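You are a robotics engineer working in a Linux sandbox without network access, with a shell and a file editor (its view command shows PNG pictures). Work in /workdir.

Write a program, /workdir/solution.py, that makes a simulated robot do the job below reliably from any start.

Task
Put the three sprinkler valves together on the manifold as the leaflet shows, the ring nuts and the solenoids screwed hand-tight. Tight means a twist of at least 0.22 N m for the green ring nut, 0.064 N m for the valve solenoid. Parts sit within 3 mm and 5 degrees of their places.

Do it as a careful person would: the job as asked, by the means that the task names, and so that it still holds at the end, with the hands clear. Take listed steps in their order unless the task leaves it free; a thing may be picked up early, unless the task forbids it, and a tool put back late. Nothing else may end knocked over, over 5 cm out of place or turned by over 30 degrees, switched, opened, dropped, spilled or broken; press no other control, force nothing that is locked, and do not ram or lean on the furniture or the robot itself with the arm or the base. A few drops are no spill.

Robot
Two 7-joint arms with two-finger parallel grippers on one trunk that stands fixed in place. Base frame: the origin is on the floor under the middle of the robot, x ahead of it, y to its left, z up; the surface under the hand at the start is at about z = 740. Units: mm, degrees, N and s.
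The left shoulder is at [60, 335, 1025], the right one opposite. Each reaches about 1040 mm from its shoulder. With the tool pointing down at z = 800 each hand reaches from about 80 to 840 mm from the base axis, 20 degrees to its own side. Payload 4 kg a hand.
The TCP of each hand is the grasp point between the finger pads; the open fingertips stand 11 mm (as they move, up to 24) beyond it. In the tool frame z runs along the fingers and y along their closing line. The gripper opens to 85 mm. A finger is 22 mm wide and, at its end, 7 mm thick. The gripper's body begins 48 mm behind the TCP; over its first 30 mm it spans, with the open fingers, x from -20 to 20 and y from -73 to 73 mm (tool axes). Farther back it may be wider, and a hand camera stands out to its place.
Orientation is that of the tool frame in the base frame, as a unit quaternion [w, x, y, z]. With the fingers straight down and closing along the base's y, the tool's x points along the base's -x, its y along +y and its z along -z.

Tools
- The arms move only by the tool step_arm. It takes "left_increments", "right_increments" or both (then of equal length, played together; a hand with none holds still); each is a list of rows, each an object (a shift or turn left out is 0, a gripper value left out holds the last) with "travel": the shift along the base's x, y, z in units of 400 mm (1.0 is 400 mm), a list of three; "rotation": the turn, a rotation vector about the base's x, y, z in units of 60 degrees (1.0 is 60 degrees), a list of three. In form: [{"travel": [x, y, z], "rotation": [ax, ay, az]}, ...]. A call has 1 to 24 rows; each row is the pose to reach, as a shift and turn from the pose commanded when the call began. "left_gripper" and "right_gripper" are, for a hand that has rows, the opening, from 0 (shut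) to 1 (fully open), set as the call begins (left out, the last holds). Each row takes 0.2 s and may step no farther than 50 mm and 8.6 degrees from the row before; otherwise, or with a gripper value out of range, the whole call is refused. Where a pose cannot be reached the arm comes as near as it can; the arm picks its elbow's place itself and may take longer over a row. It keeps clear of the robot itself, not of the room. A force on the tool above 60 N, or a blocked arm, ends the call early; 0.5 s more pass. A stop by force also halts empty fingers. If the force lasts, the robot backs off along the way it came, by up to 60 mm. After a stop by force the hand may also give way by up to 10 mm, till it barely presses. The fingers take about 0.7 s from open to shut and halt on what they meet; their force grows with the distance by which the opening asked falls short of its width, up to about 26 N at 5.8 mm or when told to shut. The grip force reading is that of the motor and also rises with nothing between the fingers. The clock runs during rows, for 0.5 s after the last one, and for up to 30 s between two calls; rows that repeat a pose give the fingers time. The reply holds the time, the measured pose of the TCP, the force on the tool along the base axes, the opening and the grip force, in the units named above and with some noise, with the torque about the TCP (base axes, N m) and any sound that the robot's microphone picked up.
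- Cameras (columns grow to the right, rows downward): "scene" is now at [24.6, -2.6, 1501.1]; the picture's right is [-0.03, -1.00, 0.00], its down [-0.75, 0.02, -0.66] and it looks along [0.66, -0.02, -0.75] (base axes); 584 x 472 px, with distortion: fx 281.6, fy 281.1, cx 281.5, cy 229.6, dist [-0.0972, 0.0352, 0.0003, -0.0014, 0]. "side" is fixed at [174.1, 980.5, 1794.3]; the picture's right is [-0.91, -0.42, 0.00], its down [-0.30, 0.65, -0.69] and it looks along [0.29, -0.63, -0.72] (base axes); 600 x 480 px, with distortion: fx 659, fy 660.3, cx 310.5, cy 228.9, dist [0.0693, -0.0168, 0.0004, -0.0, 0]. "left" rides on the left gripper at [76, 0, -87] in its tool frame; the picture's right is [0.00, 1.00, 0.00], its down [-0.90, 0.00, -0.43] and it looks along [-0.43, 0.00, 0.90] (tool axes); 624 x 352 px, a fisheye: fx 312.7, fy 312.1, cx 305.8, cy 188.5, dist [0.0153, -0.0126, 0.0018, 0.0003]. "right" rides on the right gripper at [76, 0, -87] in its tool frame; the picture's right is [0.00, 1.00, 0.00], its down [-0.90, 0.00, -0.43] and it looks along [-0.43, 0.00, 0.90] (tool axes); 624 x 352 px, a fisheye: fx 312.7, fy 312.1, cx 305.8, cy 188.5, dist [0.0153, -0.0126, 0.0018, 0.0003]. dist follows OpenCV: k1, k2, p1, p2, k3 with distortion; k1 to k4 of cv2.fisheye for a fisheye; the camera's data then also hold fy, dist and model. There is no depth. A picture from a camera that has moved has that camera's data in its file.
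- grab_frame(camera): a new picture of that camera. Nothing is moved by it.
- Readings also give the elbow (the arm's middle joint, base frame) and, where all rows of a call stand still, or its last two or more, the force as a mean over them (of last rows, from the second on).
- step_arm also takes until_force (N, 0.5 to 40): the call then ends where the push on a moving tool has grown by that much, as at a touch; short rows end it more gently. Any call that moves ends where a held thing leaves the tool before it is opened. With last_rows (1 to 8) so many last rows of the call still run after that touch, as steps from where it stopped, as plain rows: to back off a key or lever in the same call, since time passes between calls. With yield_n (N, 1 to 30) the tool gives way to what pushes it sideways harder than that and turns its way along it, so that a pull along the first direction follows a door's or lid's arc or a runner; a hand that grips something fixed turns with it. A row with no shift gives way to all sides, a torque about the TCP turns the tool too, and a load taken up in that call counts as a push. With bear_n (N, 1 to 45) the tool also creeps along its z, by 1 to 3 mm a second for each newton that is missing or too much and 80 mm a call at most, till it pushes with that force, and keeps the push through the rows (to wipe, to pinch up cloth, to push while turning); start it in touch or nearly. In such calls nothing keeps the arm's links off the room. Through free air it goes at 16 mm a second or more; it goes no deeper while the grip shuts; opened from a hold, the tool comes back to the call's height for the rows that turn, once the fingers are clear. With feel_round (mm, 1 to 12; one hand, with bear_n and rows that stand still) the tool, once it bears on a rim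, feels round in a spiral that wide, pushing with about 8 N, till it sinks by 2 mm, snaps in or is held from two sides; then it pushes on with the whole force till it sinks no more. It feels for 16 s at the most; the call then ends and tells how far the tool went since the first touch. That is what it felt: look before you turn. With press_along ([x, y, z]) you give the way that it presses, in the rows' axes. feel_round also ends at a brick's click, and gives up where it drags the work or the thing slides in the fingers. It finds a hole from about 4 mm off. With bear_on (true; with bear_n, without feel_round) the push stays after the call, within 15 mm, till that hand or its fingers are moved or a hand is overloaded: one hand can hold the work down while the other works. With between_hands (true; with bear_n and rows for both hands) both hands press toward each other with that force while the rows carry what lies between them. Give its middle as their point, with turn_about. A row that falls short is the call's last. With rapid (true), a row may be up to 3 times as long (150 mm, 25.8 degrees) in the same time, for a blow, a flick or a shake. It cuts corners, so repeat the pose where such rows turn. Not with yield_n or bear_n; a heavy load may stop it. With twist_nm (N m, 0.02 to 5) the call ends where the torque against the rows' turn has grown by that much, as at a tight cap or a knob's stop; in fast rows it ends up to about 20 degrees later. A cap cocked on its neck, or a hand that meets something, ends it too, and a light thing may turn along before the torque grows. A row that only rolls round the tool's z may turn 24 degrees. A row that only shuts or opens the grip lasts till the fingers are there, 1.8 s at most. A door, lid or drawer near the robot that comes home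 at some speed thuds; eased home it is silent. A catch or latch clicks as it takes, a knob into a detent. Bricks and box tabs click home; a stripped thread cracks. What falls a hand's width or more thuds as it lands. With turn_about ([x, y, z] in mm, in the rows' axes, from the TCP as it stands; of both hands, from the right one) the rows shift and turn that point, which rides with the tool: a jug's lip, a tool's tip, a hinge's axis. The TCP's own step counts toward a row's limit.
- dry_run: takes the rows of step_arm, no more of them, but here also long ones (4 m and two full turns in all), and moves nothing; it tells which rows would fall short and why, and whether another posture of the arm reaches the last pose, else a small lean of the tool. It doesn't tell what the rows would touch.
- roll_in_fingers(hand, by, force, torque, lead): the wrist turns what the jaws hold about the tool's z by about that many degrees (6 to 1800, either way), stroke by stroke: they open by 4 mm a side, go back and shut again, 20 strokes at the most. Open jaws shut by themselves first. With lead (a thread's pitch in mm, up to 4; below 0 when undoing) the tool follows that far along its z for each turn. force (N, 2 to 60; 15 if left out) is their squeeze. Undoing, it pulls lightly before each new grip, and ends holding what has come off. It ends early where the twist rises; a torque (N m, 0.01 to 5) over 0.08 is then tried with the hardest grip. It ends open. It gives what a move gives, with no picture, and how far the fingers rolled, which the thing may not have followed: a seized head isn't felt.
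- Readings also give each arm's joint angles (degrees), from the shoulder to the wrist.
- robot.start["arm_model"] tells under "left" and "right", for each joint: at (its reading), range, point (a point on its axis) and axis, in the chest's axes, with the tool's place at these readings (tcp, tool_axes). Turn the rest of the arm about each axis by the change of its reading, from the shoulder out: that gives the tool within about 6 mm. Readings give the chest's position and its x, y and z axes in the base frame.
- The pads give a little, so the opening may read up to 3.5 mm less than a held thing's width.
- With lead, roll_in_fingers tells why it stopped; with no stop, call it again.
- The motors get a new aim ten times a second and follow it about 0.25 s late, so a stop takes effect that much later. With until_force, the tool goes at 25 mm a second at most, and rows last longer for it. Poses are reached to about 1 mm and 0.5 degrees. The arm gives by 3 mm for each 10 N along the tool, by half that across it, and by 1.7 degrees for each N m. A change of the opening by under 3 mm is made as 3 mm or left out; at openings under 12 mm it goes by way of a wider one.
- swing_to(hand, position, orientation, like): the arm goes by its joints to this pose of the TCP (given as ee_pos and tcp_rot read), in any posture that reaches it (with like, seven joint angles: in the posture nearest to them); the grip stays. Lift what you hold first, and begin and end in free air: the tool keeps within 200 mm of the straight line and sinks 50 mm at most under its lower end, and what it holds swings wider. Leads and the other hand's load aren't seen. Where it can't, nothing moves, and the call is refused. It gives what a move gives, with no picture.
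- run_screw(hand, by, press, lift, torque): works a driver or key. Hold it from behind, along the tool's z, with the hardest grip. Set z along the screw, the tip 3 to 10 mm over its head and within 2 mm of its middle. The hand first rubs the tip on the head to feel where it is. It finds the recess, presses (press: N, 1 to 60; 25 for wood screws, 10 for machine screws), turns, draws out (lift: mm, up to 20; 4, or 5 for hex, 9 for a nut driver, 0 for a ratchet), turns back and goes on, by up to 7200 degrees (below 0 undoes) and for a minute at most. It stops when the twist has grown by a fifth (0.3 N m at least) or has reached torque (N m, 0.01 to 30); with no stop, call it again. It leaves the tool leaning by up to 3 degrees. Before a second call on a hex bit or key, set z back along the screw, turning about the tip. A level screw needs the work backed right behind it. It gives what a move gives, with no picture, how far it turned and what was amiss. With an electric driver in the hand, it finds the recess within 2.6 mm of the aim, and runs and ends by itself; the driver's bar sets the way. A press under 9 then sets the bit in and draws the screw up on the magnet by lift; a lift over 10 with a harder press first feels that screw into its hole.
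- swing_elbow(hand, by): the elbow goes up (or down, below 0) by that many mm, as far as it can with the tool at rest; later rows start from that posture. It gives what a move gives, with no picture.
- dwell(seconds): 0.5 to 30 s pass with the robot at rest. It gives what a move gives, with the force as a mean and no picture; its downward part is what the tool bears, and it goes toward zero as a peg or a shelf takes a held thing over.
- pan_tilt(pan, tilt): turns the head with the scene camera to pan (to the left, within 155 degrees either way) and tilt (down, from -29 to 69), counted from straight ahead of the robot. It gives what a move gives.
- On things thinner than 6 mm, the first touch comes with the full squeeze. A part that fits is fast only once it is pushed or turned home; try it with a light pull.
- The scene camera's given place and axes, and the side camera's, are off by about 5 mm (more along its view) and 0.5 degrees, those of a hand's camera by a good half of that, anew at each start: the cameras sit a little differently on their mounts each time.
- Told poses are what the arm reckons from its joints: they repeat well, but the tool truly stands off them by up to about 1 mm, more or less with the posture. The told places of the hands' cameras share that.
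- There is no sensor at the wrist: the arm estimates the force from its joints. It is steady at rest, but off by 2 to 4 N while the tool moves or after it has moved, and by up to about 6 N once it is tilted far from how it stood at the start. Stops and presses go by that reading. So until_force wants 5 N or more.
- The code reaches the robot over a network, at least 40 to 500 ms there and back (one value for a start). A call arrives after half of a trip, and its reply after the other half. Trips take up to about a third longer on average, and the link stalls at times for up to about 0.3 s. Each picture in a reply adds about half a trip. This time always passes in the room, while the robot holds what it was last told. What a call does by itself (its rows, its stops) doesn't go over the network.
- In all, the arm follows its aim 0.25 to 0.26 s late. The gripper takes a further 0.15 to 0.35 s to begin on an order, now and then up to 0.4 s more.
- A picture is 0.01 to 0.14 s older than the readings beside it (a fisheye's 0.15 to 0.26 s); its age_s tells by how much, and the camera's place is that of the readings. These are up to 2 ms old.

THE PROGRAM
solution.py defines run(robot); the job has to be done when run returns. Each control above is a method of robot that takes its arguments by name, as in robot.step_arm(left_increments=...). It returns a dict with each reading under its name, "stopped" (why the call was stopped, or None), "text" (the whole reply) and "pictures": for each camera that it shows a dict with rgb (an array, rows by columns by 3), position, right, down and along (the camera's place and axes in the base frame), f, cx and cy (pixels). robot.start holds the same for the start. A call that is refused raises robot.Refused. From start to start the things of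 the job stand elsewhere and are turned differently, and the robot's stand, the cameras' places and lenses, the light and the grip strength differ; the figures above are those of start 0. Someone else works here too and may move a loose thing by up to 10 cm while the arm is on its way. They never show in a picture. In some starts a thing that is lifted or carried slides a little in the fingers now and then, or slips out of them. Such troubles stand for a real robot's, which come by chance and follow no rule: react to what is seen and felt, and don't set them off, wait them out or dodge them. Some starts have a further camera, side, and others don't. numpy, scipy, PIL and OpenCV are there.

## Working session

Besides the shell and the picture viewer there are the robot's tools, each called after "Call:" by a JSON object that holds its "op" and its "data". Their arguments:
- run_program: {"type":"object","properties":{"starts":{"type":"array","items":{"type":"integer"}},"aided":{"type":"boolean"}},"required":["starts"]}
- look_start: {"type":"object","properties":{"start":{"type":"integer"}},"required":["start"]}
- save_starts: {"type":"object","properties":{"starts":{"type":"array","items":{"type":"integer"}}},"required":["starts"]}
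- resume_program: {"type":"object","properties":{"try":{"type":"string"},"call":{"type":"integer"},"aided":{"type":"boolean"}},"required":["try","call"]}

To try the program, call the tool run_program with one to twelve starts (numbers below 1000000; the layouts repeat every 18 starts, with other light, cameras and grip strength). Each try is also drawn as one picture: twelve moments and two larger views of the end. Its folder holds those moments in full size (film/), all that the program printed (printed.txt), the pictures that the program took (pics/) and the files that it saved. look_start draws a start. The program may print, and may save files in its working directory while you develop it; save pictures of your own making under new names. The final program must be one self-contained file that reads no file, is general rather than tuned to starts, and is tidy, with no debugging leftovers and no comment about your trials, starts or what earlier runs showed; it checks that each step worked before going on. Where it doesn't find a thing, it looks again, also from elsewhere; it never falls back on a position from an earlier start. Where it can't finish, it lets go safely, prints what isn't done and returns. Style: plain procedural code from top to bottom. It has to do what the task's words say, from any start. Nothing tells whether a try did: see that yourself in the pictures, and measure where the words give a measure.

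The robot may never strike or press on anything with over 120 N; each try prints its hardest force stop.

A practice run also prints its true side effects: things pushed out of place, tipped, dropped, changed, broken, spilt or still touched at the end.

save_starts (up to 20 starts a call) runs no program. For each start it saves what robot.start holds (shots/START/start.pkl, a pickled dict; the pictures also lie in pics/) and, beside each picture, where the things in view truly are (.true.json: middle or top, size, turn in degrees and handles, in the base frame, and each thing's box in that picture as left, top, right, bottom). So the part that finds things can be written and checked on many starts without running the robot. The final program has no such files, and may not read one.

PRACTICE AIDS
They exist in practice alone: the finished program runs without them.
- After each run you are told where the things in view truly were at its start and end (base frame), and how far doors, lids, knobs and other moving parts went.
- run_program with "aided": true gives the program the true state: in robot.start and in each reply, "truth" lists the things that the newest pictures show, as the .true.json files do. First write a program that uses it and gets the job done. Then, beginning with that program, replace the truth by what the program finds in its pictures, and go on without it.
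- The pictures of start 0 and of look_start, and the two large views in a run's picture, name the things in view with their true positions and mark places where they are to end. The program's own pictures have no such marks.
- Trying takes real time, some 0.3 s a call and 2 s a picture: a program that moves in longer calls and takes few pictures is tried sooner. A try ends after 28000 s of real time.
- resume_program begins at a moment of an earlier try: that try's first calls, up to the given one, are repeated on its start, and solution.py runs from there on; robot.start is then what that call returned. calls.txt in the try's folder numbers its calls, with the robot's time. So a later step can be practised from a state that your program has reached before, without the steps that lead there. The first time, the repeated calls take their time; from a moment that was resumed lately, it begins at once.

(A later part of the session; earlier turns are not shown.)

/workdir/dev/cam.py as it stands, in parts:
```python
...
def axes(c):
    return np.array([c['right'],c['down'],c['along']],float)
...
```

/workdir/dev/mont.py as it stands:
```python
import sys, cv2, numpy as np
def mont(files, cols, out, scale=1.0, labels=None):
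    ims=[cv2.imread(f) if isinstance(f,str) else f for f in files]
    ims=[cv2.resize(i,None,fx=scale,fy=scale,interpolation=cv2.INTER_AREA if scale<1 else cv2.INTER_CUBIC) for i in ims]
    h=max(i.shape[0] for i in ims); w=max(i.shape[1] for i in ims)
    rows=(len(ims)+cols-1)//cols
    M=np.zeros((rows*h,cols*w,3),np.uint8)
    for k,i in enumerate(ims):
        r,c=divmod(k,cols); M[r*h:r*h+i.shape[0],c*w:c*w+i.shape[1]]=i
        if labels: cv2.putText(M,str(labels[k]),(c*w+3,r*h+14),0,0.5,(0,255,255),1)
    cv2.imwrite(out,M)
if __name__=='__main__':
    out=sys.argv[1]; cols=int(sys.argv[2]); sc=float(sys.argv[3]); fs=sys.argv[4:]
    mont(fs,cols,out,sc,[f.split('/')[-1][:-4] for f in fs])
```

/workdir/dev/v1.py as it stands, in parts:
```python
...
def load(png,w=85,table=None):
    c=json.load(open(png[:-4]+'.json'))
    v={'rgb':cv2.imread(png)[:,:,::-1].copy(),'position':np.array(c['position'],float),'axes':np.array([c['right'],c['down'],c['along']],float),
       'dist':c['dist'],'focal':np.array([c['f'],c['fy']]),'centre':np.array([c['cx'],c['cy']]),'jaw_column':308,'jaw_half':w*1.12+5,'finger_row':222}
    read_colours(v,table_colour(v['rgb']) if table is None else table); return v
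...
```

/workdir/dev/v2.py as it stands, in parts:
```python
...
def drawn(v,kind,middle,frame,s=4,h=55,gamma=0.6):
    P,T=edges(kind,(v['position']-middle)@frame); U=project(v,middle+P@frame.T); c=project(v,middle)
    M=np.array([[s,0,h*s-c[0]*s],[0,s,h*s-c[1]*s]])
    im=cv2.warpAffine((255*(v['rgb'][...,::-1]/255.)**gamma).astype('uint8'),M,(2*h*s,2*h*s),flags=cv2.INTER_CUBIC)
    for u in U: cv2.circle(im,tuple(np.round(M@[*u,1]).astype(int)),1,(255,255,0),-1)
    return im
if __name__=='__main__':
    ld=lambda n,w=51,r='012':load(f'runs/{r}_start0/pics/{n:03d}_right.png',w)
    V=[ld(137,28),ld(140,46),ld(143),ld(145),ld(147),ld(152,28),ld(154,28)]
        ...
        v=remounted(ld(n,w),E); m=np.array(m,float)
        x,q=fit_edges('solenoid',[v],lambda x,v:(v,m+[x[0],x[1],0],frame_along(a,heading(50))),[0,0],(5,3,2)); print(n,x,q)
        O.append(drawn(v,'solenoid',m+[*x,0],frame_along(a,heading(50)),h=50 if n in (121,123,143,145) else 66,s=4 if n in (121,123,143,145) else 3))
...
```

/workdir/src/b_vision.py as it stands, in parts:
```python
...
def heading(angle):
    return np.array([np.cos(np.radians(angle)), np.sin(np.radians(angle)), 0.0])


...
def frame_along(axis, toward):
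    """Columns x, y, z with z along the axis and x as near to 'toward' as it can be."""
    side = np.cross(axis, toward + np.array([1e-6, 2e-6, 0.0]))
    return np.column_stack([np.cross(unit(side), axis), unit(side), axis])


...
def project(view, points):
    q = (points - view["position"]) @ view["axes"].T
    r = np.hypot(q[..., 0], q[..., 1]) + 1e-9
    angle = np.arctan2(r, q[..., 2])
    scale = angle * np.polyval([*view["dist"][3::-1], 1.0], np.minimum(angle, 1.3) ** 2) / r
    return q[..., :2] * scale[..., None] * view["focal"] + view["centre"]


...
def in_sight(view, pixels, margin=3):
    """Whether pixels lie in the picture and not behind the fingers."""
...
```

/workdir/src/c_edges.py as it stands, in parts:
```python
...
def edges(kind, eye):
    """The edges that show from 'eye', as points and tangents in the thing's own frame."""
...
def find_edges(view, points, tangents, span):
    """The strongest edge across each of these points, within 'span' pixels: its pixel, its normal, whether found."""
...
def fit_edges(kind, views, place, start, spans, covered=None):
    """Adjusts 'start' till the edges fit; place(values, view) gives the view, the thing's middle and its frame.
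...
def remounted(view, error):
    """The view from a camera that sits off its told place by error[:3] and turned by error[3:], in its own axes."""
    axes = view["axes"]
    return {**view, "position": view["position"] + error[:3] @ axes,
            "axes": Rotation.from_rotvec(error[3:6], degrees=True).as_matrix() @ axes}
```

View /workdir/dev/m1.png

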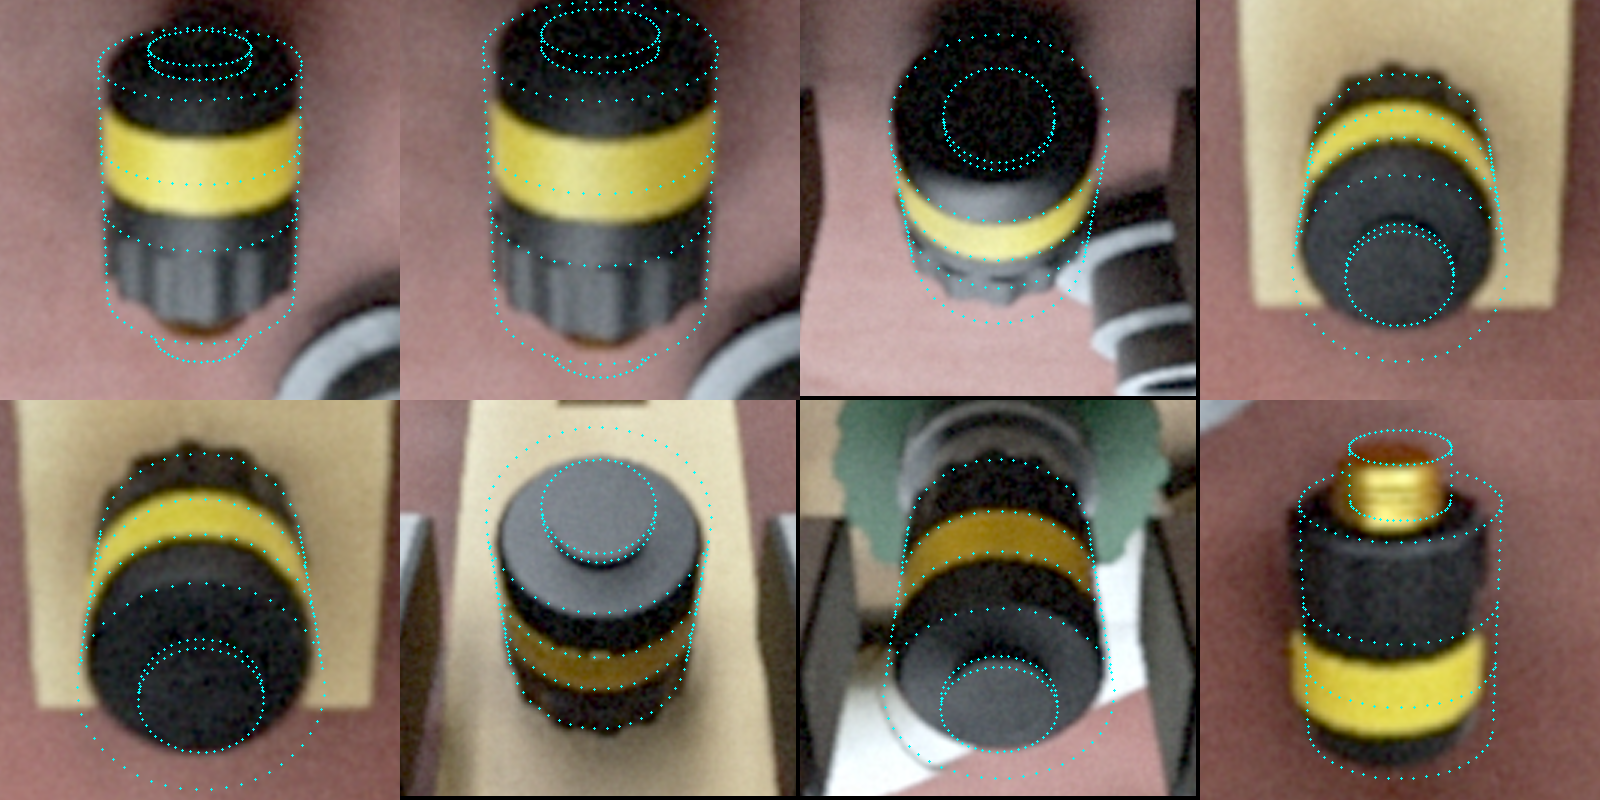

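```bash
cd /workdir; cat > dev/v3.py <<'EOF'
import sys; sys.path.insert(0,'dev')
from v2 import *
def cost(kind,obs):
    c=[]
    for v,m,a in obs:
        F=frame_along(a,heading(50)); P,T=edges(kind,(v['position']-m)@F); W=m+P@F.T; sh=in_sight(v,project(v,W))
        q,n,ok=find_edges(v,W[sh],T[sh]@F.T,2.5); d=((project(v,W[sh])-q)*n).sum(1)
        c.append(np.mean(np.where(ok,np.minimum(np.log1p((d/0.6)**2),2.5),2.5)))
    return np.mean(c)
def tune(kind,make,p,obs,free=True):
    p=np.array(p,float)
    for step in (1,1,0.5,0.5,0.25,0.25,0.125):
        SHAPES[kind]=make(p)
        for o in obs:
            v,m,a=o; x,q=fit_edges(kind,[v],lambda x,v:(v,m+[x[0],x[1],0],frame_along(a,heading(50))),[0,0],(3,2)); o[1]=m+[*x,0]
        for i in range(len(p)):
            cs=[]
            for d in(-step,0,step):
                q=p.copy(); q[i]+=d; SHAPES[kind]=make(q); cs.append(cost(kind,obs))
            p[i]+=step*(np.argmin(cs)-1)
    SHAPES[kind]=make(p); print(kind,p,cost(kind,obs)); [print('  ',o[1]) for o in obs]
if __name__=='__main__':
    ld=lambda n,w=51,r='012':load(f'runs/{r}_start0/pics/{n:03d}_right.png',w)
    E=np.array([-1.29,1.25,-3.86,-.5,-.04,-.07]); L=-heading(146)
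    obs=[[remounted(ld(n,w,r),E),np.array(m,float),a] for n,w,r,m,a in((121,51,'012',[461,-151,754],L),(123,51,'012',[461,-151,754],L),(143,46,'012',[364,40,773.5],UP),(145,46,'012',[364,40,773.5],UP),(140,46,'012',[364,40,773.5],UP),(164,41,'012',[567.5,-32,849.7],UP),(120,51,'011',[461,-151,754],L),(123,51,'011',[461,-151,754],L))]
    mk=lambda p:((0,8,p[0],0,'brass'),(8,p[1],p[2],0,'black'),(p[1],p[3],p[4],0,'black'),(p[3],p[5],p[4],0,'yellow'),(p[5],p[6],p[4],0,'black'),(p[6],47,p[7],0,'black'))
    tune('solenoid',mk,[6.5,19,14,26,13.6,37,44,6.5],obs)
    mont([drawn(v,'solenoid',m,frame_along(a,heading(50)),h=66,s=3) for v,m,a in obs],4,'dev/m1.png')
EOF
python3 dev/v3.py
```

```text
solenoid [ 6.25 19.12 14.12 25.25 13.35 36.25 41.88  5.75] 1.3440164300881698
   [ 463.79 -150.8   754.  ]
   [ 463.57 -151.19  754.  ]
   [363.83  39.92 773.5 ]
   [363.79  40.17 773.5 ]
   [364.31  39.29 773.5 ]
   [567.39 -30.33 849.7 ]
   [ 461.19 -153.31  754.  ]
   [ 460.65 -152.68  754.  ]
```

View /workdir/dev/m1.png

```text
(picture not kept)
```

```bash
cd /workdir; ls src dev; python3 - <<'EOF'
import sys; sys.path.insert(0,'dev')
import cv2, numpy as np, glob, json
from mont import mont
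print(sorted(glob.glob('runs/0*/pics/*_side.png'))[-12:])
O=[]
for f,b in (('runs/011_start0/pics/135_side.png',(290,130,490,330)),('runs/011_start0/pics/134_scene.png',(70,130,220,280)),('runs/011_start0/pics/134_scene.png',(240,230,400,390)),('runs/012_start0/pics/135_side.png',(380,120,540,280))):
    im=cv2.imread(f)[b[1]:b[3],b[0]:b[2]]; im=(255*(im/255.)**.7).astype('uint8'); O.append(cv2.resize(im,(480,480),interpolation=cv2.INTER_CUBIC))
mont(O,4,'dev/m1.png',0.85)
EOF
```

```text
dev:
c1.py
cam.py
e1.py
e2.py
e3.py
e4.py
e5.py
e6.py
e7.py
e8.py
e9.py
fit0.py
lay.py
m1.png
m2.png
mont.py
t1.py
t2.py
t3.py
t4.py
t5.py
v1.py
v2.py
v3.py
xlib.py

src:
a_head.py
b_vision.py
c_edges.py
['runs/002_start1/pics/000_side.png', 'runs/003_start0/pics/000_side.png', 'runs/004_start0/pics/000_side.png', 'runs/006_start0/pics/000_side.png', 'runs/009_start0/pics/134_side.png', 'runs/011_start0/pics/135_side.png', 'runs/012_start0/pics/135_side.png']
```

View /workdir/dev/m1.png

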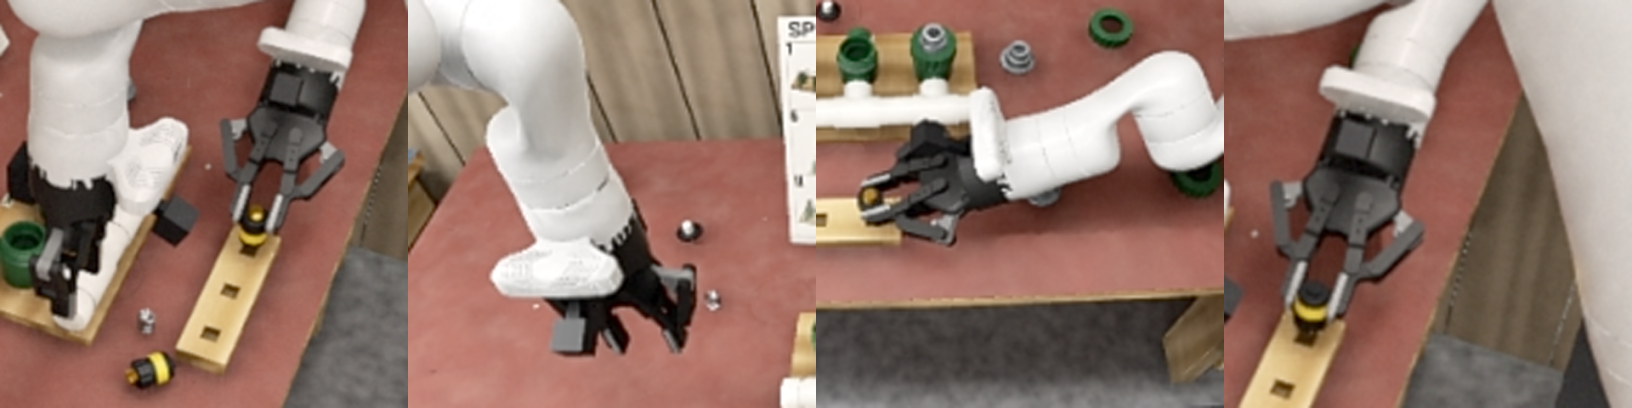

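```bash
cd /workdir; cat > src/a_head.py <<'EOF'
"""Builds up the three sprinkler valves on their manifold, in the leaflet's order.

Lengths are in mm, angles in degrees, places in the robot's base frame. A pose of
a hand is [x, y, z, yaw, tilt]: the fingers point down, lean by 'tilt' toward the
heading 'yaw', and close across that heading. A step that fails raises
RuntimeError; the robot then looks again and has another go.
"""
from functools import lru_cache

import cv2
import numpy as np
from scipy.optimize import least_squares
from scipy.spatial.transform import Rotation

UP = np.array([0.0, 0.0, 1.0])
TABLE = 740.0

# How a colour looks beside the red table: (red, green, yellow, brightness).
COLOURS = {
    "table": (1.0, 0.0, 0.0, 0.0),
    "black": (0.1, 0.0, 0.0, -0.45),
    "metal": (0.2, 0.0, 0.0, 0.3),
    "grey": (0.0, 0.0, 0.0, 0.5),
    "white": (0.0, 0.0, 0.0, 0.8),
    "green": (0.0, 1.0, 0.1, -0.1),
    "yellow": (0.0, 0.0, 1.0, 0.6),
    "brass": (0.5, 0.0, 0.8, 0.1),
    "wood": (0.2, 0.0, 0.35, 0.6),
}

# A round thing is a stack of rings: (bottom, top, outer radius, inner radius, colour).
SHAPES = {
    "valve": ((0, 10, 22, 14, "green"), (10, 21.3, 22, 19.5, "green")),
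    "diaphragm": ((0, 8, 11, 0, "black"), (8, 11.5, 18.5, 0, "black"), (11.5, 26, 6, 0, "white")),
    "spring": ((0, 18, 8.5, 6.3, "metal"),),
    "bonnet": ((0, 5.5, 18, 0, "grey"), (5.5, 9.5, 22.5, 0, "grey"), (9.5, 22.5, 16.5, 0, "grey"),
               (22.5, 33, 12.5, 7.9, "grey")),
    "nut": ((0, 18, 29, 17.8, "green"),),
    "solenoid": ((0, 8, 6.5, 0, "brass"), (8, 19, 14, 0, "black"), (19, 25.3, 13.4, 0, "black"),
                 (25.3, 36.3, 13.5, 0, "yellow"), (36.3, 42, 13.4, 0, "black"), (42, 47, 6, 0, "black")),
}
STACK = ("diaphragm", "spring", "bonnet", "nut", "solenoid")
VALVE_NAMES = ("FRONT", "BACK", "BEDS")

# The height of each thing's foot in a finished valve, and how far above that a threaded one starts.
SEAT = {"valve": TABLE + 44.7, "diaphragm": TABLE + 47, "spring": TABLE + 59, "bonnet": TABLE + 60,
        "nut": TABLE + 56, "solenoid": TABLE + 85}
THREAD = {"nut": {"depth": 7.0, "pitch": 3.0, "run": 0.25, "finish": 0.5, "enough": 0.32},
          "solenoid": {"depth": 4.0, "pitch": 2.0, "run": 0.15, "finish": 0.22, "enough": 0.15}}

# How a standing part is held: its width, the fingertips' height over its foot, and the openings to take and leave it.
GRIP = {"diaphragm": (12.1, 16.5, 32, 18), "spring": (17.1, 8.5, 36, 26), "bonnet": (32.9, 12.5, 54, 47),
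        "nut": (58.4, 4.5, 78, 74), "solenoid": (27.6, 16.0, 48, 44)}

# The manifold from its middle valve, with the pipe toward +y; the holder from its middle.
VALVE_PITCH = 95.0
BOARD = ((-150, -66), (150, 94), TABLE + 13)
PIPE = ((-150, 46), (150, 87), TABLE + 52)
HOLDER_SIZE, HOLDER_TOP = (180.0, 50.0), TABLE + 18
HOLES, HOLE_WIDTH = (-60.0, 0.0, 60.0), 17.0

SHOULDER = {"left": np.array([60.0, 335.0, 1025.0]), "right": np.array([60.0, -335.0, 1025.0])}
UPPER_ARM, FOREARM, WRIST = 421.0, 314.0, 309.5
REACH = (258.0, 720.0)
PARK = {"left": (300.0, 480.0, 1040.0), "right": (290.0, -340.0, 1040.0)}
MAP_CORNER, MAP_CELL, MAP_SIZE = np.array([0.0, -800.0]), 4.0, (320, 460)

# The robot, its last readings, and all that it has found out.
world = {}
EOF
cat > src/b_vision.py <<'EOF'


# ---------------------------------------------------------------- geometry

def unit(v):
    return v / (np.linalg.norm(v, axis=-1, keepdims=True) + 1e-12)


def heading(angle):
    return np.array([np.cos(np.radians(angle)), np.sin(np.radians(angle)), 0.0])


def bearing(v):
    return np.degrees(np.arctan2(v[1], v[0]))


def wrapped(angle):
    return (angle + 180) % 360 - 180


def angle_between(a, b):
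    return np.degrees(np.arccos(np.clip(a @ b, -1, 1)))


def apart(a, b):
    """Distance between two places, seen from above."""
    return np.hypot(a[0] - b[0], a[1] - b[1])


def at_height(place, z):
    return np.array([place[0], place[1], z], float)


def turned(yaw):
    return np.column_stack([heading(yaw), heading(yaw + 90), UP])


def frame_along(axis, toward):
    """Columns x, y, z with z along the axis and x as near to 'toward' as it can be."""
    side = unit(np.cross(axis, toward + np.array([1e-6, 2e-6, 3e-6])))
    return np.column_stack([np.cross(side, axis), side, axis])


def grid(half, step):
    """Level shifts that fill a square."""
    x, y = np.meshgrid(*[np.arange(-half, half + step / 2, step)] * 2, indexing="ij")
    return np.column_stack([x.ravel(), y.ravel(), np.zeros(x.size)])


def length(kind):
    return SHAPES[kind][-1][1]


def radius(kind):
    return max(ring[2] for ring in SHAPES[kind])


def resting_height(kind, axis):
    """How high a part's middle is over the surface that it lies on."""
    sag = np.hypot(axis[0], axis[1])
    return max(outer * sag - (z - length(kind) / 2) * axis[2]
               for bottom, top, outer, _, _ in SHAPES[kind] for z in (bottom, top))


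def ring_at(kind, points):
    """The ring that each point (from the thing's middle, z along it) lies in, or -1."""
    r, z = np.hypot(points[..., 0], points[..., 1]), points[..., 2] + length(kind) / 2
    index = np.full(r.shape, -1)
    for i, (bottom, top, outer, inner, _) in enumerate(SHAPES[kind]):
        index[(z >= bottom) & (z <= top) & (r < outer - 0.05) & (r >= inner + 0.05 * (inner > 0))] = i
    return index


def hull_points(kind, middle, axis):
    """Points on the rims of a part's rings."""
    rims = [outer * heading(angle) + (z - length(kind) / 2) * UP
            for bottom, top, outer, _, _ in SHAPES[kind] for z in (bottom, top) for angle in range(0, 360, 20)]
    return middle + np.array(rims) @ frame_along(axis, heading(45)).T


# ---------------------------------------------------------------- pictures

def project(view, points):
    q = (points - view["position"]) @ view["axes"].T
    r = np.hypot(q[..., 0], q[..., 1]) + 1e-9
    angle = np.arctan2(r, q[..., 2])
    scale = angle * np.polyval([*view["dist"][3::-1], 1.0], np.minimum(angle, 1.3) ** 2) / r
    return q[..., :2] * scale[..., None] * view["focal"] + view["centre"]


def on_plane(view, pixels, z):
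    """Where the rays through these pixels reach the height z."""
    bent = (np.asarray(pixels, float) - view["centre"]) / view["focal"]
    r = np.linalg.norm(bent, axis=-1, keepdims=True) + 1e-9
    angle = r
    for _ in range(4):
        angle = r / np.polyval([*view["dist"][3::-1], 1.0], angle ** 2)
    ray = np.concatenate([bent / r * np.sin(angle), np.cos(angle)], -1) @ view["axes"]
    return view["position"] + ray * (z - view["position"][2]) / np.minimum(ray[..., 2:], -0.05)


def sample(image, pixels):
    """The image at a list, or a table, of pixels; zero outside it."""
    table = (pixels if pixels.ndim == 3 else pixels[None]).astype(np.float32)
    values = cv2.remap(image, table[..., 0], table[..., 1], cv2.INTER_LINEAR)
    return values if pixels.ndim == 3 else values[0]


def in_sight(view, pixels):
    return sample(view["open"], pixels) > 0.99


def hide(view, points):
    """Marks what lies behind a convex thing as out of sight."""
    outline = cv2.convexHull(np.round(project(view, points)).astype(np.int32))
    cv2.fillConvexPoly(view["open"], outline, 0)
    cv2.polylines(view["open"], [outline], True, 0, 5)


def table_colour(rgb):
    image = cv2.GaussianBlur(rgb.astype(np.float32), (0, 0), 1.5) + 4
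    red, green, blue = np.moveaxis(image, -1, 0)
    return np.median(image[(red > 1.35 * green) & (green < 1.35 * blue) & (red > 40)], axis=0) - 4


def full_gain(colour):
    return np.sum((np.array(COLOURS[colour]) - COLOURS["table"]) ** 2)


def read_colours(view, table):
    """Adds to a view where it shows bare table, and how much better than that each colour explains a pixel."""
    view["smooth"] = cv2.GaussianBlur(view["rgb"].astype(np.float32), (0, 0), 0.7)
    r, g, b = np.moveaxis(np.log(view["smooth"] * np.float32([150, 84, 78] / table) + 5), -1, 0)
    red = np.clip((r - g - 0.13) / 0.25, 0, 1)
    green = np.clip((g - r - 0.08) / 0.22, 0, 1)
    yellow = np.clip((g - b - 0.12) / 0.55, 0, 1) * (1 - green)
    bare = red * (1 - yellow)
    lighting = (cv2.blur(g * bare, (41, 41)) + 0.02 * np.log(89)) / (cv2.blur(bare, (41, 41)) + 0.02)
    look = np.dstack([red, green, yellow, np.clip(g - lighting, -0.8, 0.8)]).astype(np.float32)
    misfit = {name: ((look - np.float32(colour)) ** 2).sum(-1) for name, colour in COLOURS.items()}
    view["gain"] = {name: misfit["table"] - misfit[name] for name in COLOURS}
    view["bare"] = bare.astype(np.float32)


# ---------------------------------------------------------------- finding things by their colours

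@lru_cache(maxsize=None)
def appearance(kind, aspect):
    """A part as seen from 'aspect' degrees off its axis: points by colour, the area of each, and a halo round it."""
    step = radius(kind) / 9
    reach = np.hypot(radius(kind), length(kind) / 2) + 7
    across, depth = np.arange(-reach, reach, step), np.arange(reach, -reach, -0.7)
    eye = np.array([np.sin(np.radians(aspect)), 0.0, np.cos(np.radians(aspect))])
    plane = across[:, None, None] * np.cross(heading(90), eye) + across[None, :, None] * heading(90)
    rings = ring_at(kind, plane[:, :, None] + depth[:, None] * eye)
    first = (rings >= 0).argmax(-1)
    ring = np.take_along_axis(rings, first[..., None], -1)[..., 0]
    surface = plane + depth[first][..., None] * eye
    gap = cv2.distanceTransform((ring < 0).astype(np.uint8), cv2.DIST_L2, 3) * step
    patches = [(SHAPES[kind][i][4], surface[ring == i]) for i in np.unique(ring[ring >= 0])]
    return patches, step * step, plane[(gap > 3.5) & (gap < 7)]


def match_part(view, kind, middle, axis, shifts):
    """Slides a part about by the shifts, and gives it at the place where it explains the picture best."""
    eye = unit(view["position"] - middle)
    patches, area, halo = appearance(kind, int(round(angle_between(eye, axis) / 6)) * 6)
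    frame = frame_along(axis, eye)
    slides = project(view, middle + shifts) - project(view, middle)
    gain = sum(sample(view["gain"][colour], project(view, middle + points @ frame.T) + slides[:, None]).sum(1)
               for colour, points in patches)
    place = middle + shifts[gain.argmax()]
    inside = project(view, place + np.vstack([points for _, points in patches]) @ frame.T)
    around = project(view, place + halo @ frame.T)
    return {"kind": kind, "at": place, "axis": axis, "range": np.linalg.norm(view["position"] - place),
            "gain": gain.max() * area, "shown": in_sight(view, inside).mean(), "bare": sample(view["bare"], inside).mean(),
            "likeness": gain.max() / sum(full_gain(colour) * len(points) for colour, points in patches),
            "halo": np.mean(sample(view["bare"], around) * in_sight(view, around))}


def blobs(view):
    """Pixels in the middle of the small things on the table, with each thing's radius."""
    height = view["position"][2] - TABLE
    _, label, stats, _ = cv2.connectedComponentsWithStats((view["bare"] > 0.5).astype(np.uint8))
    holes = stats[:, cv2.CC_STAT_AREA] < (45 * view["focal"][0] / height) ** 2
    depth = cv2.distanceTransform(((label == 0) | holes[label]).astype(np.uint8), cv2.DIST_L2, 5)
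    depth = cv2.GaussianBlur(depth, (0, 0), 1.0)
    size = 2 * int(12 * view["focal"][0] / height) + 1
    v, u = np.nonzero((depth > 1.5) & (depth == cv2.dilate(depth, np.ones((size, size), np.uint8))))
    pixels = np.column_stack([u, v]).astype(float)
    ranges = np.linalg.norm(on_plane(view, pixels, TABLE) - view["position"], axis=1)
    radii = depth[v, u] * ranges / view["focal"][0]
    keep = (view["open"][v, u] > 0) & (radii > 4) & (radii < 36) & (ranges < min(700, 2 * height))
    return zip(pixels[keep], radii[keep])


def postures(kind):
    """The directions that a loose part's axis can take."""
    return [heading(angle) for angle in range(0, 360, 15)] if kind == "solenoid" else [UP]


def find_parts(view):
    """The loose parts that a picture shows."""
    found = []
    for pixel, size in blobs(view):
        guesses = [match_part(view, kind, on_plane(view, pixel, TABLE + resting_height(kind, axis)), axis, grid(9, 3))
                   for kind in STACK if 0.4 < size / radius(kind) < 1.7 for axis in postures(kind)]
        if guesses:
            best = max(guesses, key=lambda guess: guess["gain"])
            found.append(match_part(view, best["kind"], best["at"], best["axis"], grid(3, 0.75)))
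    parts = []
    for part in sorted(found, key=lambda part: -part["gain"]):
        alone = all(apart(part["at"], other["at"]) > 25 for other in parts)
        if alone and part["likeness"] > 0.25 and part["halo"] > 0.5 and part["shown"] > 0.9:
            parts.append(part)
    return parts


def pattern(name):
    """Patches of colour that the manifold or the holder shows from above: (colour, height, points)."""
    if name == "manifold":
        rings = [k * VALVE_PITCH * heading(0) + 22 * heading(angle) for k in (-1, 0, 1) for angle in range(0, 360, 30)]
        return [("green", TABLE + 58, np.array(rings)[:, :2]),
                ("white", TABLE + 45, np.array([(x, y) for x in range(-130, 131, 20) for y in (57, 75)])),
                ("wood", BOARD[2], np.array([(x, y) for x in (-135, -48, 48, 135) for y in (-55, -40, -25)]))]
    top = [(x, y) for x in range(-84, 85, 12) for y in (-19, 19)] + [(x, 0) for x in (-84, -30, 30, 84)]
    around = [(x, y) for x in range(-84, 85, 24) for y in (-34, 34)] + [(x, y) for x in (-99, 99) for y in range(-18, 19, 6)]
    return [("wood", HOLDER_TOP, np.array(top)), ("table", TABLE + 9, np.array(around))]


def from_above(views, colour, places):
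    """How much the views agree, from 0 to 1, that these places have that colour."""
    total, weight = 0.0, 1e-6
    for view in views:
        pixels = project(view, places)
        value = view["bare"] if colour == "table" else np.clip(view["gain"][colour] / full_gain(colour), 0, 1)
        trust = in_sight(view, pixels) * unit(view["position"] - places)[..., 2] ** 6
        total, weight = total + trust * sample(value.astype(np.float32), pixels), weight + trust
    return (total / weight).astype(np.float32)


def find_fixture(views, name, centre, half, cell, yaws):
    """Searches a square for the manifold or the holder; gives its place, its yaw and how well it fits."""
    shifts = grid(half, cell)
    places = (at_height(centre, 0) + shifts).reshape(2 * [int(np.sqrt(len(shifts)))] + [3])
    layers = [(from_above(views, colour, places + z * UP), points) for colour, z, points in pattern(name)]
    best, pad = {"fit": -1.0}, int(175 / cell)
    for yaw in yaws:
        score = 1.0
        for layer, points in layers:
            kernel = np.zeros((2 * pad + 1, 2 * pad + 1), np.float32)
            np.add.at(kernel, tuple(np.round(points @ turned(yaw)[:2, :2].T / cell).astype(int).T + pad), 1 / len(points))
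            score = score * cv2.filter2D(layer, -1, kernel, borderType=cv2.BORDER_CONSTANT)
        score = cv2.GaussianBlur(score, (0, 0), 1.0)
        fit = max(score.max(), 0.0) ** (1 / len(layers))
        if fit > best["fit"]:
            best = {"at": places.reshape(-1, 3)[score.argmax()], "yaw": yaw, "fit": fit}
    return best
EOF
cat > src/c_edges.py <<'EOF'


# ---------------------------------------------------------------- fine measuring by edges

def rectangle(x, half_x, half_y, count):
    """Points and tangents along the sides of a level rectangle."""
    along = np.linspace(-0.85, 0.85, count)[:, None]
    ex, ey = heading(0), heading(90)
    return ([(x * ex + along * half_x * ex + side * half_y * ey, ex) for side in (-1, 1)]
            + [(x * ex + along * half_y * ey + side * half_x * ex, ey) for side in (-1, 1)])


def edges(kind, eye):
    """The edges that show from 'eye', as points and tangents in the thing's own frame."""
    if kind == "holder":
        lines = rectangle(0, HOLDER_SIZE[0] / 2, HOLDER_SIZE[1] / 2, 30)
        for x in HOLES:
            lines += rectangle(x, HOLE_WIDTH / 2, HOLE_WIDTH / 2, 6)
    else:
        circles, lines = set(), []
        for bottom, top, outer, inner, _ in SHAPES[kind]:
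            circles |= {(outer, bottom), (outer, top)} | ({(inner, top)} if inner else set())
            graze = np.degrees(np.arccos(min(1.0, outer / (np.hypot(eye[0], eye[1]) + 1e-9))))
            heights = (np.arange(bottom + 1, top - 0.9, 1.5) - length(kind) / 2)[:, None] * UP
            lines += [(outer * heading(bearing(eye) + side * graze) + heights, UP) for side in (-1, 1)]
        outward = np.array([heading(angle) for angle in np.arange(0, 360, 7.5)])
        lines += [(r * outward + (z - length(kind) / 2) * UP, np.cross(UP, outward)) for r, z in sorted(circles)]
    points = np.vstack([line for line, _ in lines])
    tangents = np.vstack([np.broadcast_to(tangent, line.shape) for line, tangent in lines])
    if kind == "holder":
        return points, tangents
    shown = (ring_at(kind, points[:, None] + unit(eye - points)[:, None] * np.arange(0.7, 60, 0.7)[:, None]) < 0).all(1)
    return points[shown], tangents[shown]


def edges_in_view(view, kind, middle, frame):
    """A thing's edges that a picture shows: points in the thing's frame, their pixels and their normals."""
    points, tangents = edges(kind, (view["position"] - middle) @ frame)
    pixels = project(view, middle + points @ frame.T)
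    along = unit(project(view, middle + (points + 0.1 * tangents) @ frame.T) - pixels)
    shown = in_sight(view, pixels)
    return points[shown], pixels[shown], along[shown, ::-1] * [1, -1]


def strongest_edges(view, pixels, normals, span):
    """The strongest edge along each normal within 'span' pixels, and whether there is one."""
    steps = np.arange(-span - 0.75, span + 0.76, 0.25)
    line = pixels[:, None] + steps[:, None] * normals[:, None]
    values = sum(sample(view["smooth"], line + k * normals[:, None, ::-1] * [1, -1]) for k in (-1, 0, 1)) / 3
    slope = np.linalg.norm(values[:, 6:] - values[:, :-6], axis=2)
    peak, rows = np.clip(slope.argmax(1), 1, slope.shape[1] - 2), np.arange(len(pixels))
    before, top, after = slope[rows, peak - 1], slope[rows, peak], slope[rows, peak + 1]
    offset = steps[peak + 3] + 0.25 * np.clip(0.5 * (before - after) / (before - 2 * top + after - 1e-9), -1, 1)
    return pixels + offset[:, None] * normals, (top >= before) & (top >= after) & (top > 5)


def best_shift(view, kind, middle, frame, shifts):
    """The shift that lays a thing's edges best on the picture's, and how strong these are."""
    _, pixels, normals = edges_in_view(view, kind, middle, frame)
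    if len(pixels) < 15:
        return np.zeros(3), 0.0
    moved = pixels + (project(view, middle + shifts) - project(view, middle))[:, None]
    ahead, behind = (np.log(sample(view["smooth"], moved + side * normals) + 20) for side in (1, -1))
    strength = np.minimum(np.linalg.norm(ahead - behind, axis=2), 0.35).mean(1)
    return shifts[strength.argmax()], strength.max()


def fit_edges(kind, views, place, start, spans):
    """Adjusts the values 'start' till the edges fit; place(values, view) gives the view, the thing's middle and its frame.

    Gives the values and the share of the edges that were found where they belong.
    """
    values = np.array(start, float)
    for span in spans:
        pairs, expected = [], 0
        for view in views:
            seen, middle, frame = place(values, view)
            points, pixels, normals = edges_in_view(seen, kind, middle, frame)
            if len(points):
                pixels, found = strongest_edges(seen, pixels, normals, span)
                pairs.append((view, points[found], pixels[found], normals[found]))
                expected += len(points)
        if sum(len(pair[1]) for pair in pairs) < 15:
            return values, 0.0

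        def misses(trial):
            out = [0.03 * (trial - start)]
            for view, points, pixels, normals in pairs:
                seen, middle, frame = place(trial, view)
                out.append(((project(seen, middle + points @ frame.T) - pixels) * normals).sum(1))
            return np.concatenate(out)

        result = least_squares(misses, values, loss="cauchy", f_scale=span / 4, max_nfev=15)
        values = result.x
    return values, np.sum(abs(result.fun[len(values):]) < 0.9) / expected


def measure(view, kind, middle, axis, within):
    """Measures a round thing at a known height; gives its middle, its axis and the share of its edges found."""
    def place(values, seen):
        return seen, middle + [*values[:2], 0], turned(values[2]) @ frame

    frame = frame_along(axis, heading(45))
    shift, _ = best_shift(view, kind, middle, frame, grid(within, 0.5))
    values, share = fit_edges(kind, [view], place, [*shift[:2], 0], (2, 2, 1.5) if axis[2] > 0.99 else (4, 3, 2, 1.5))
    return middle + [*values[:2], 0], turned(values[2]) @ axis, share


def remounted(view, error):
    """The view from a camera that sits off its told place by error[:3] and is turned by error[3:], in its own axes."""
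    return {**view, "position": view["position"] + error[:3] @ view["axes"],
            "axes": Rotation.from_rotvec(error[3:6], degrees=True).as_matrix() @ view["axes"]}
EOF
cat > src/d_arm.py <<'EOF'


# ---------------------------------------------------------------- the hands and the room they need

def command(name, **arguments):
    world["reply"] = getattr(world["robot"], name)(**arguments)
    return world["reply"]


def reading(hand, name):
    return np.array(world["reply"][f"{hand}_{name}"], float)


def other(hand):
    return "right" if hand == "left" else "left"


def tool(hand):
    """The measured place and frame of a hand."""
    return reading(hand, "ee_pos"), Rotation.from_quat(np.roll(reading(hand, "tcp_rot"), -1)).as_matrix()


def tool_frame(yaw, tilt):
    sin, cos = np.sin(np.radians(tilt)), np.cos(np.radians(tilt))
    return np.column_stack([-cos * heading(yaw) - sin * UP, heading(yaw + 90), sin * heading(yaw) - cos * UP])


def pose_of(hand):
    position, frame = tool(hand)
    yaw = bearing(frame[:, 1]) - 90
    return np.array([*position, yaw, np.degrees(np.arctan2(frame[:, 2] @ heading(yaw), -frame[2, 2]))])


def shifted(pose, shift):
    return pose + [*shift, 0, 0]


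def facing(hand, place, roll):
    """The yaw at which the wrist has this roll over a place; its roll runs from 5 to 355."""
    return bearing(at_height(place, 0) - SHOULDER[hand]) + roll


def finger_tip(width):
    return np.interp(width, (0, 29, 45, 59, 74, 85), (24.3, 23.7, 22.0, 19.1, 15.0, 10.9))


@lru_cache(maxsize=None)
def hand_blocks(width):
    """The hand as blocks of points in the tool frame; the first six are the fingers."""
    tip, half = finger_tip(width), width / 2
    boxes = [((-11, half, tip - 38), (11, half + 7.5, tip), 6),
             ((-14, half + 2, tip - 50), (14, half + 20, tip - 28), 7),
             ((-20, half + 4, -80), (20, 47 + 0.31 * width, tip - 45), 10),
             ((-42, 0, -140), (42, 45, -75), 15), ((60, 0, -120), (102, 17, -78), 12),
             ((-60, 0, -175), (80, 48, -135), 16), ((-50, 0, -340), (50, 50, -175), 25)]
    blocks = []
    for low, high, step in boxes:
        ticks = [np.linspace(a, b, int(np.ceil((b - a) / step)) + 1) for a, b in zip(low, high)]
        points = np.stack(np.meshgrid(*ticks), -1).reshape(-1, 3)
        blocks += [points, points * [1, -1, 1]]
    return blocks


def hand_points(width, held=None):
    """Points all over a hand and what it holds, in the tool frame."""
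    load = [hull_points(held["kind"], held["at"], held["axis"])] if held else []
    return np.vstack(hand_blocks(int(round(width))) + load)


def posture(hand, pose):
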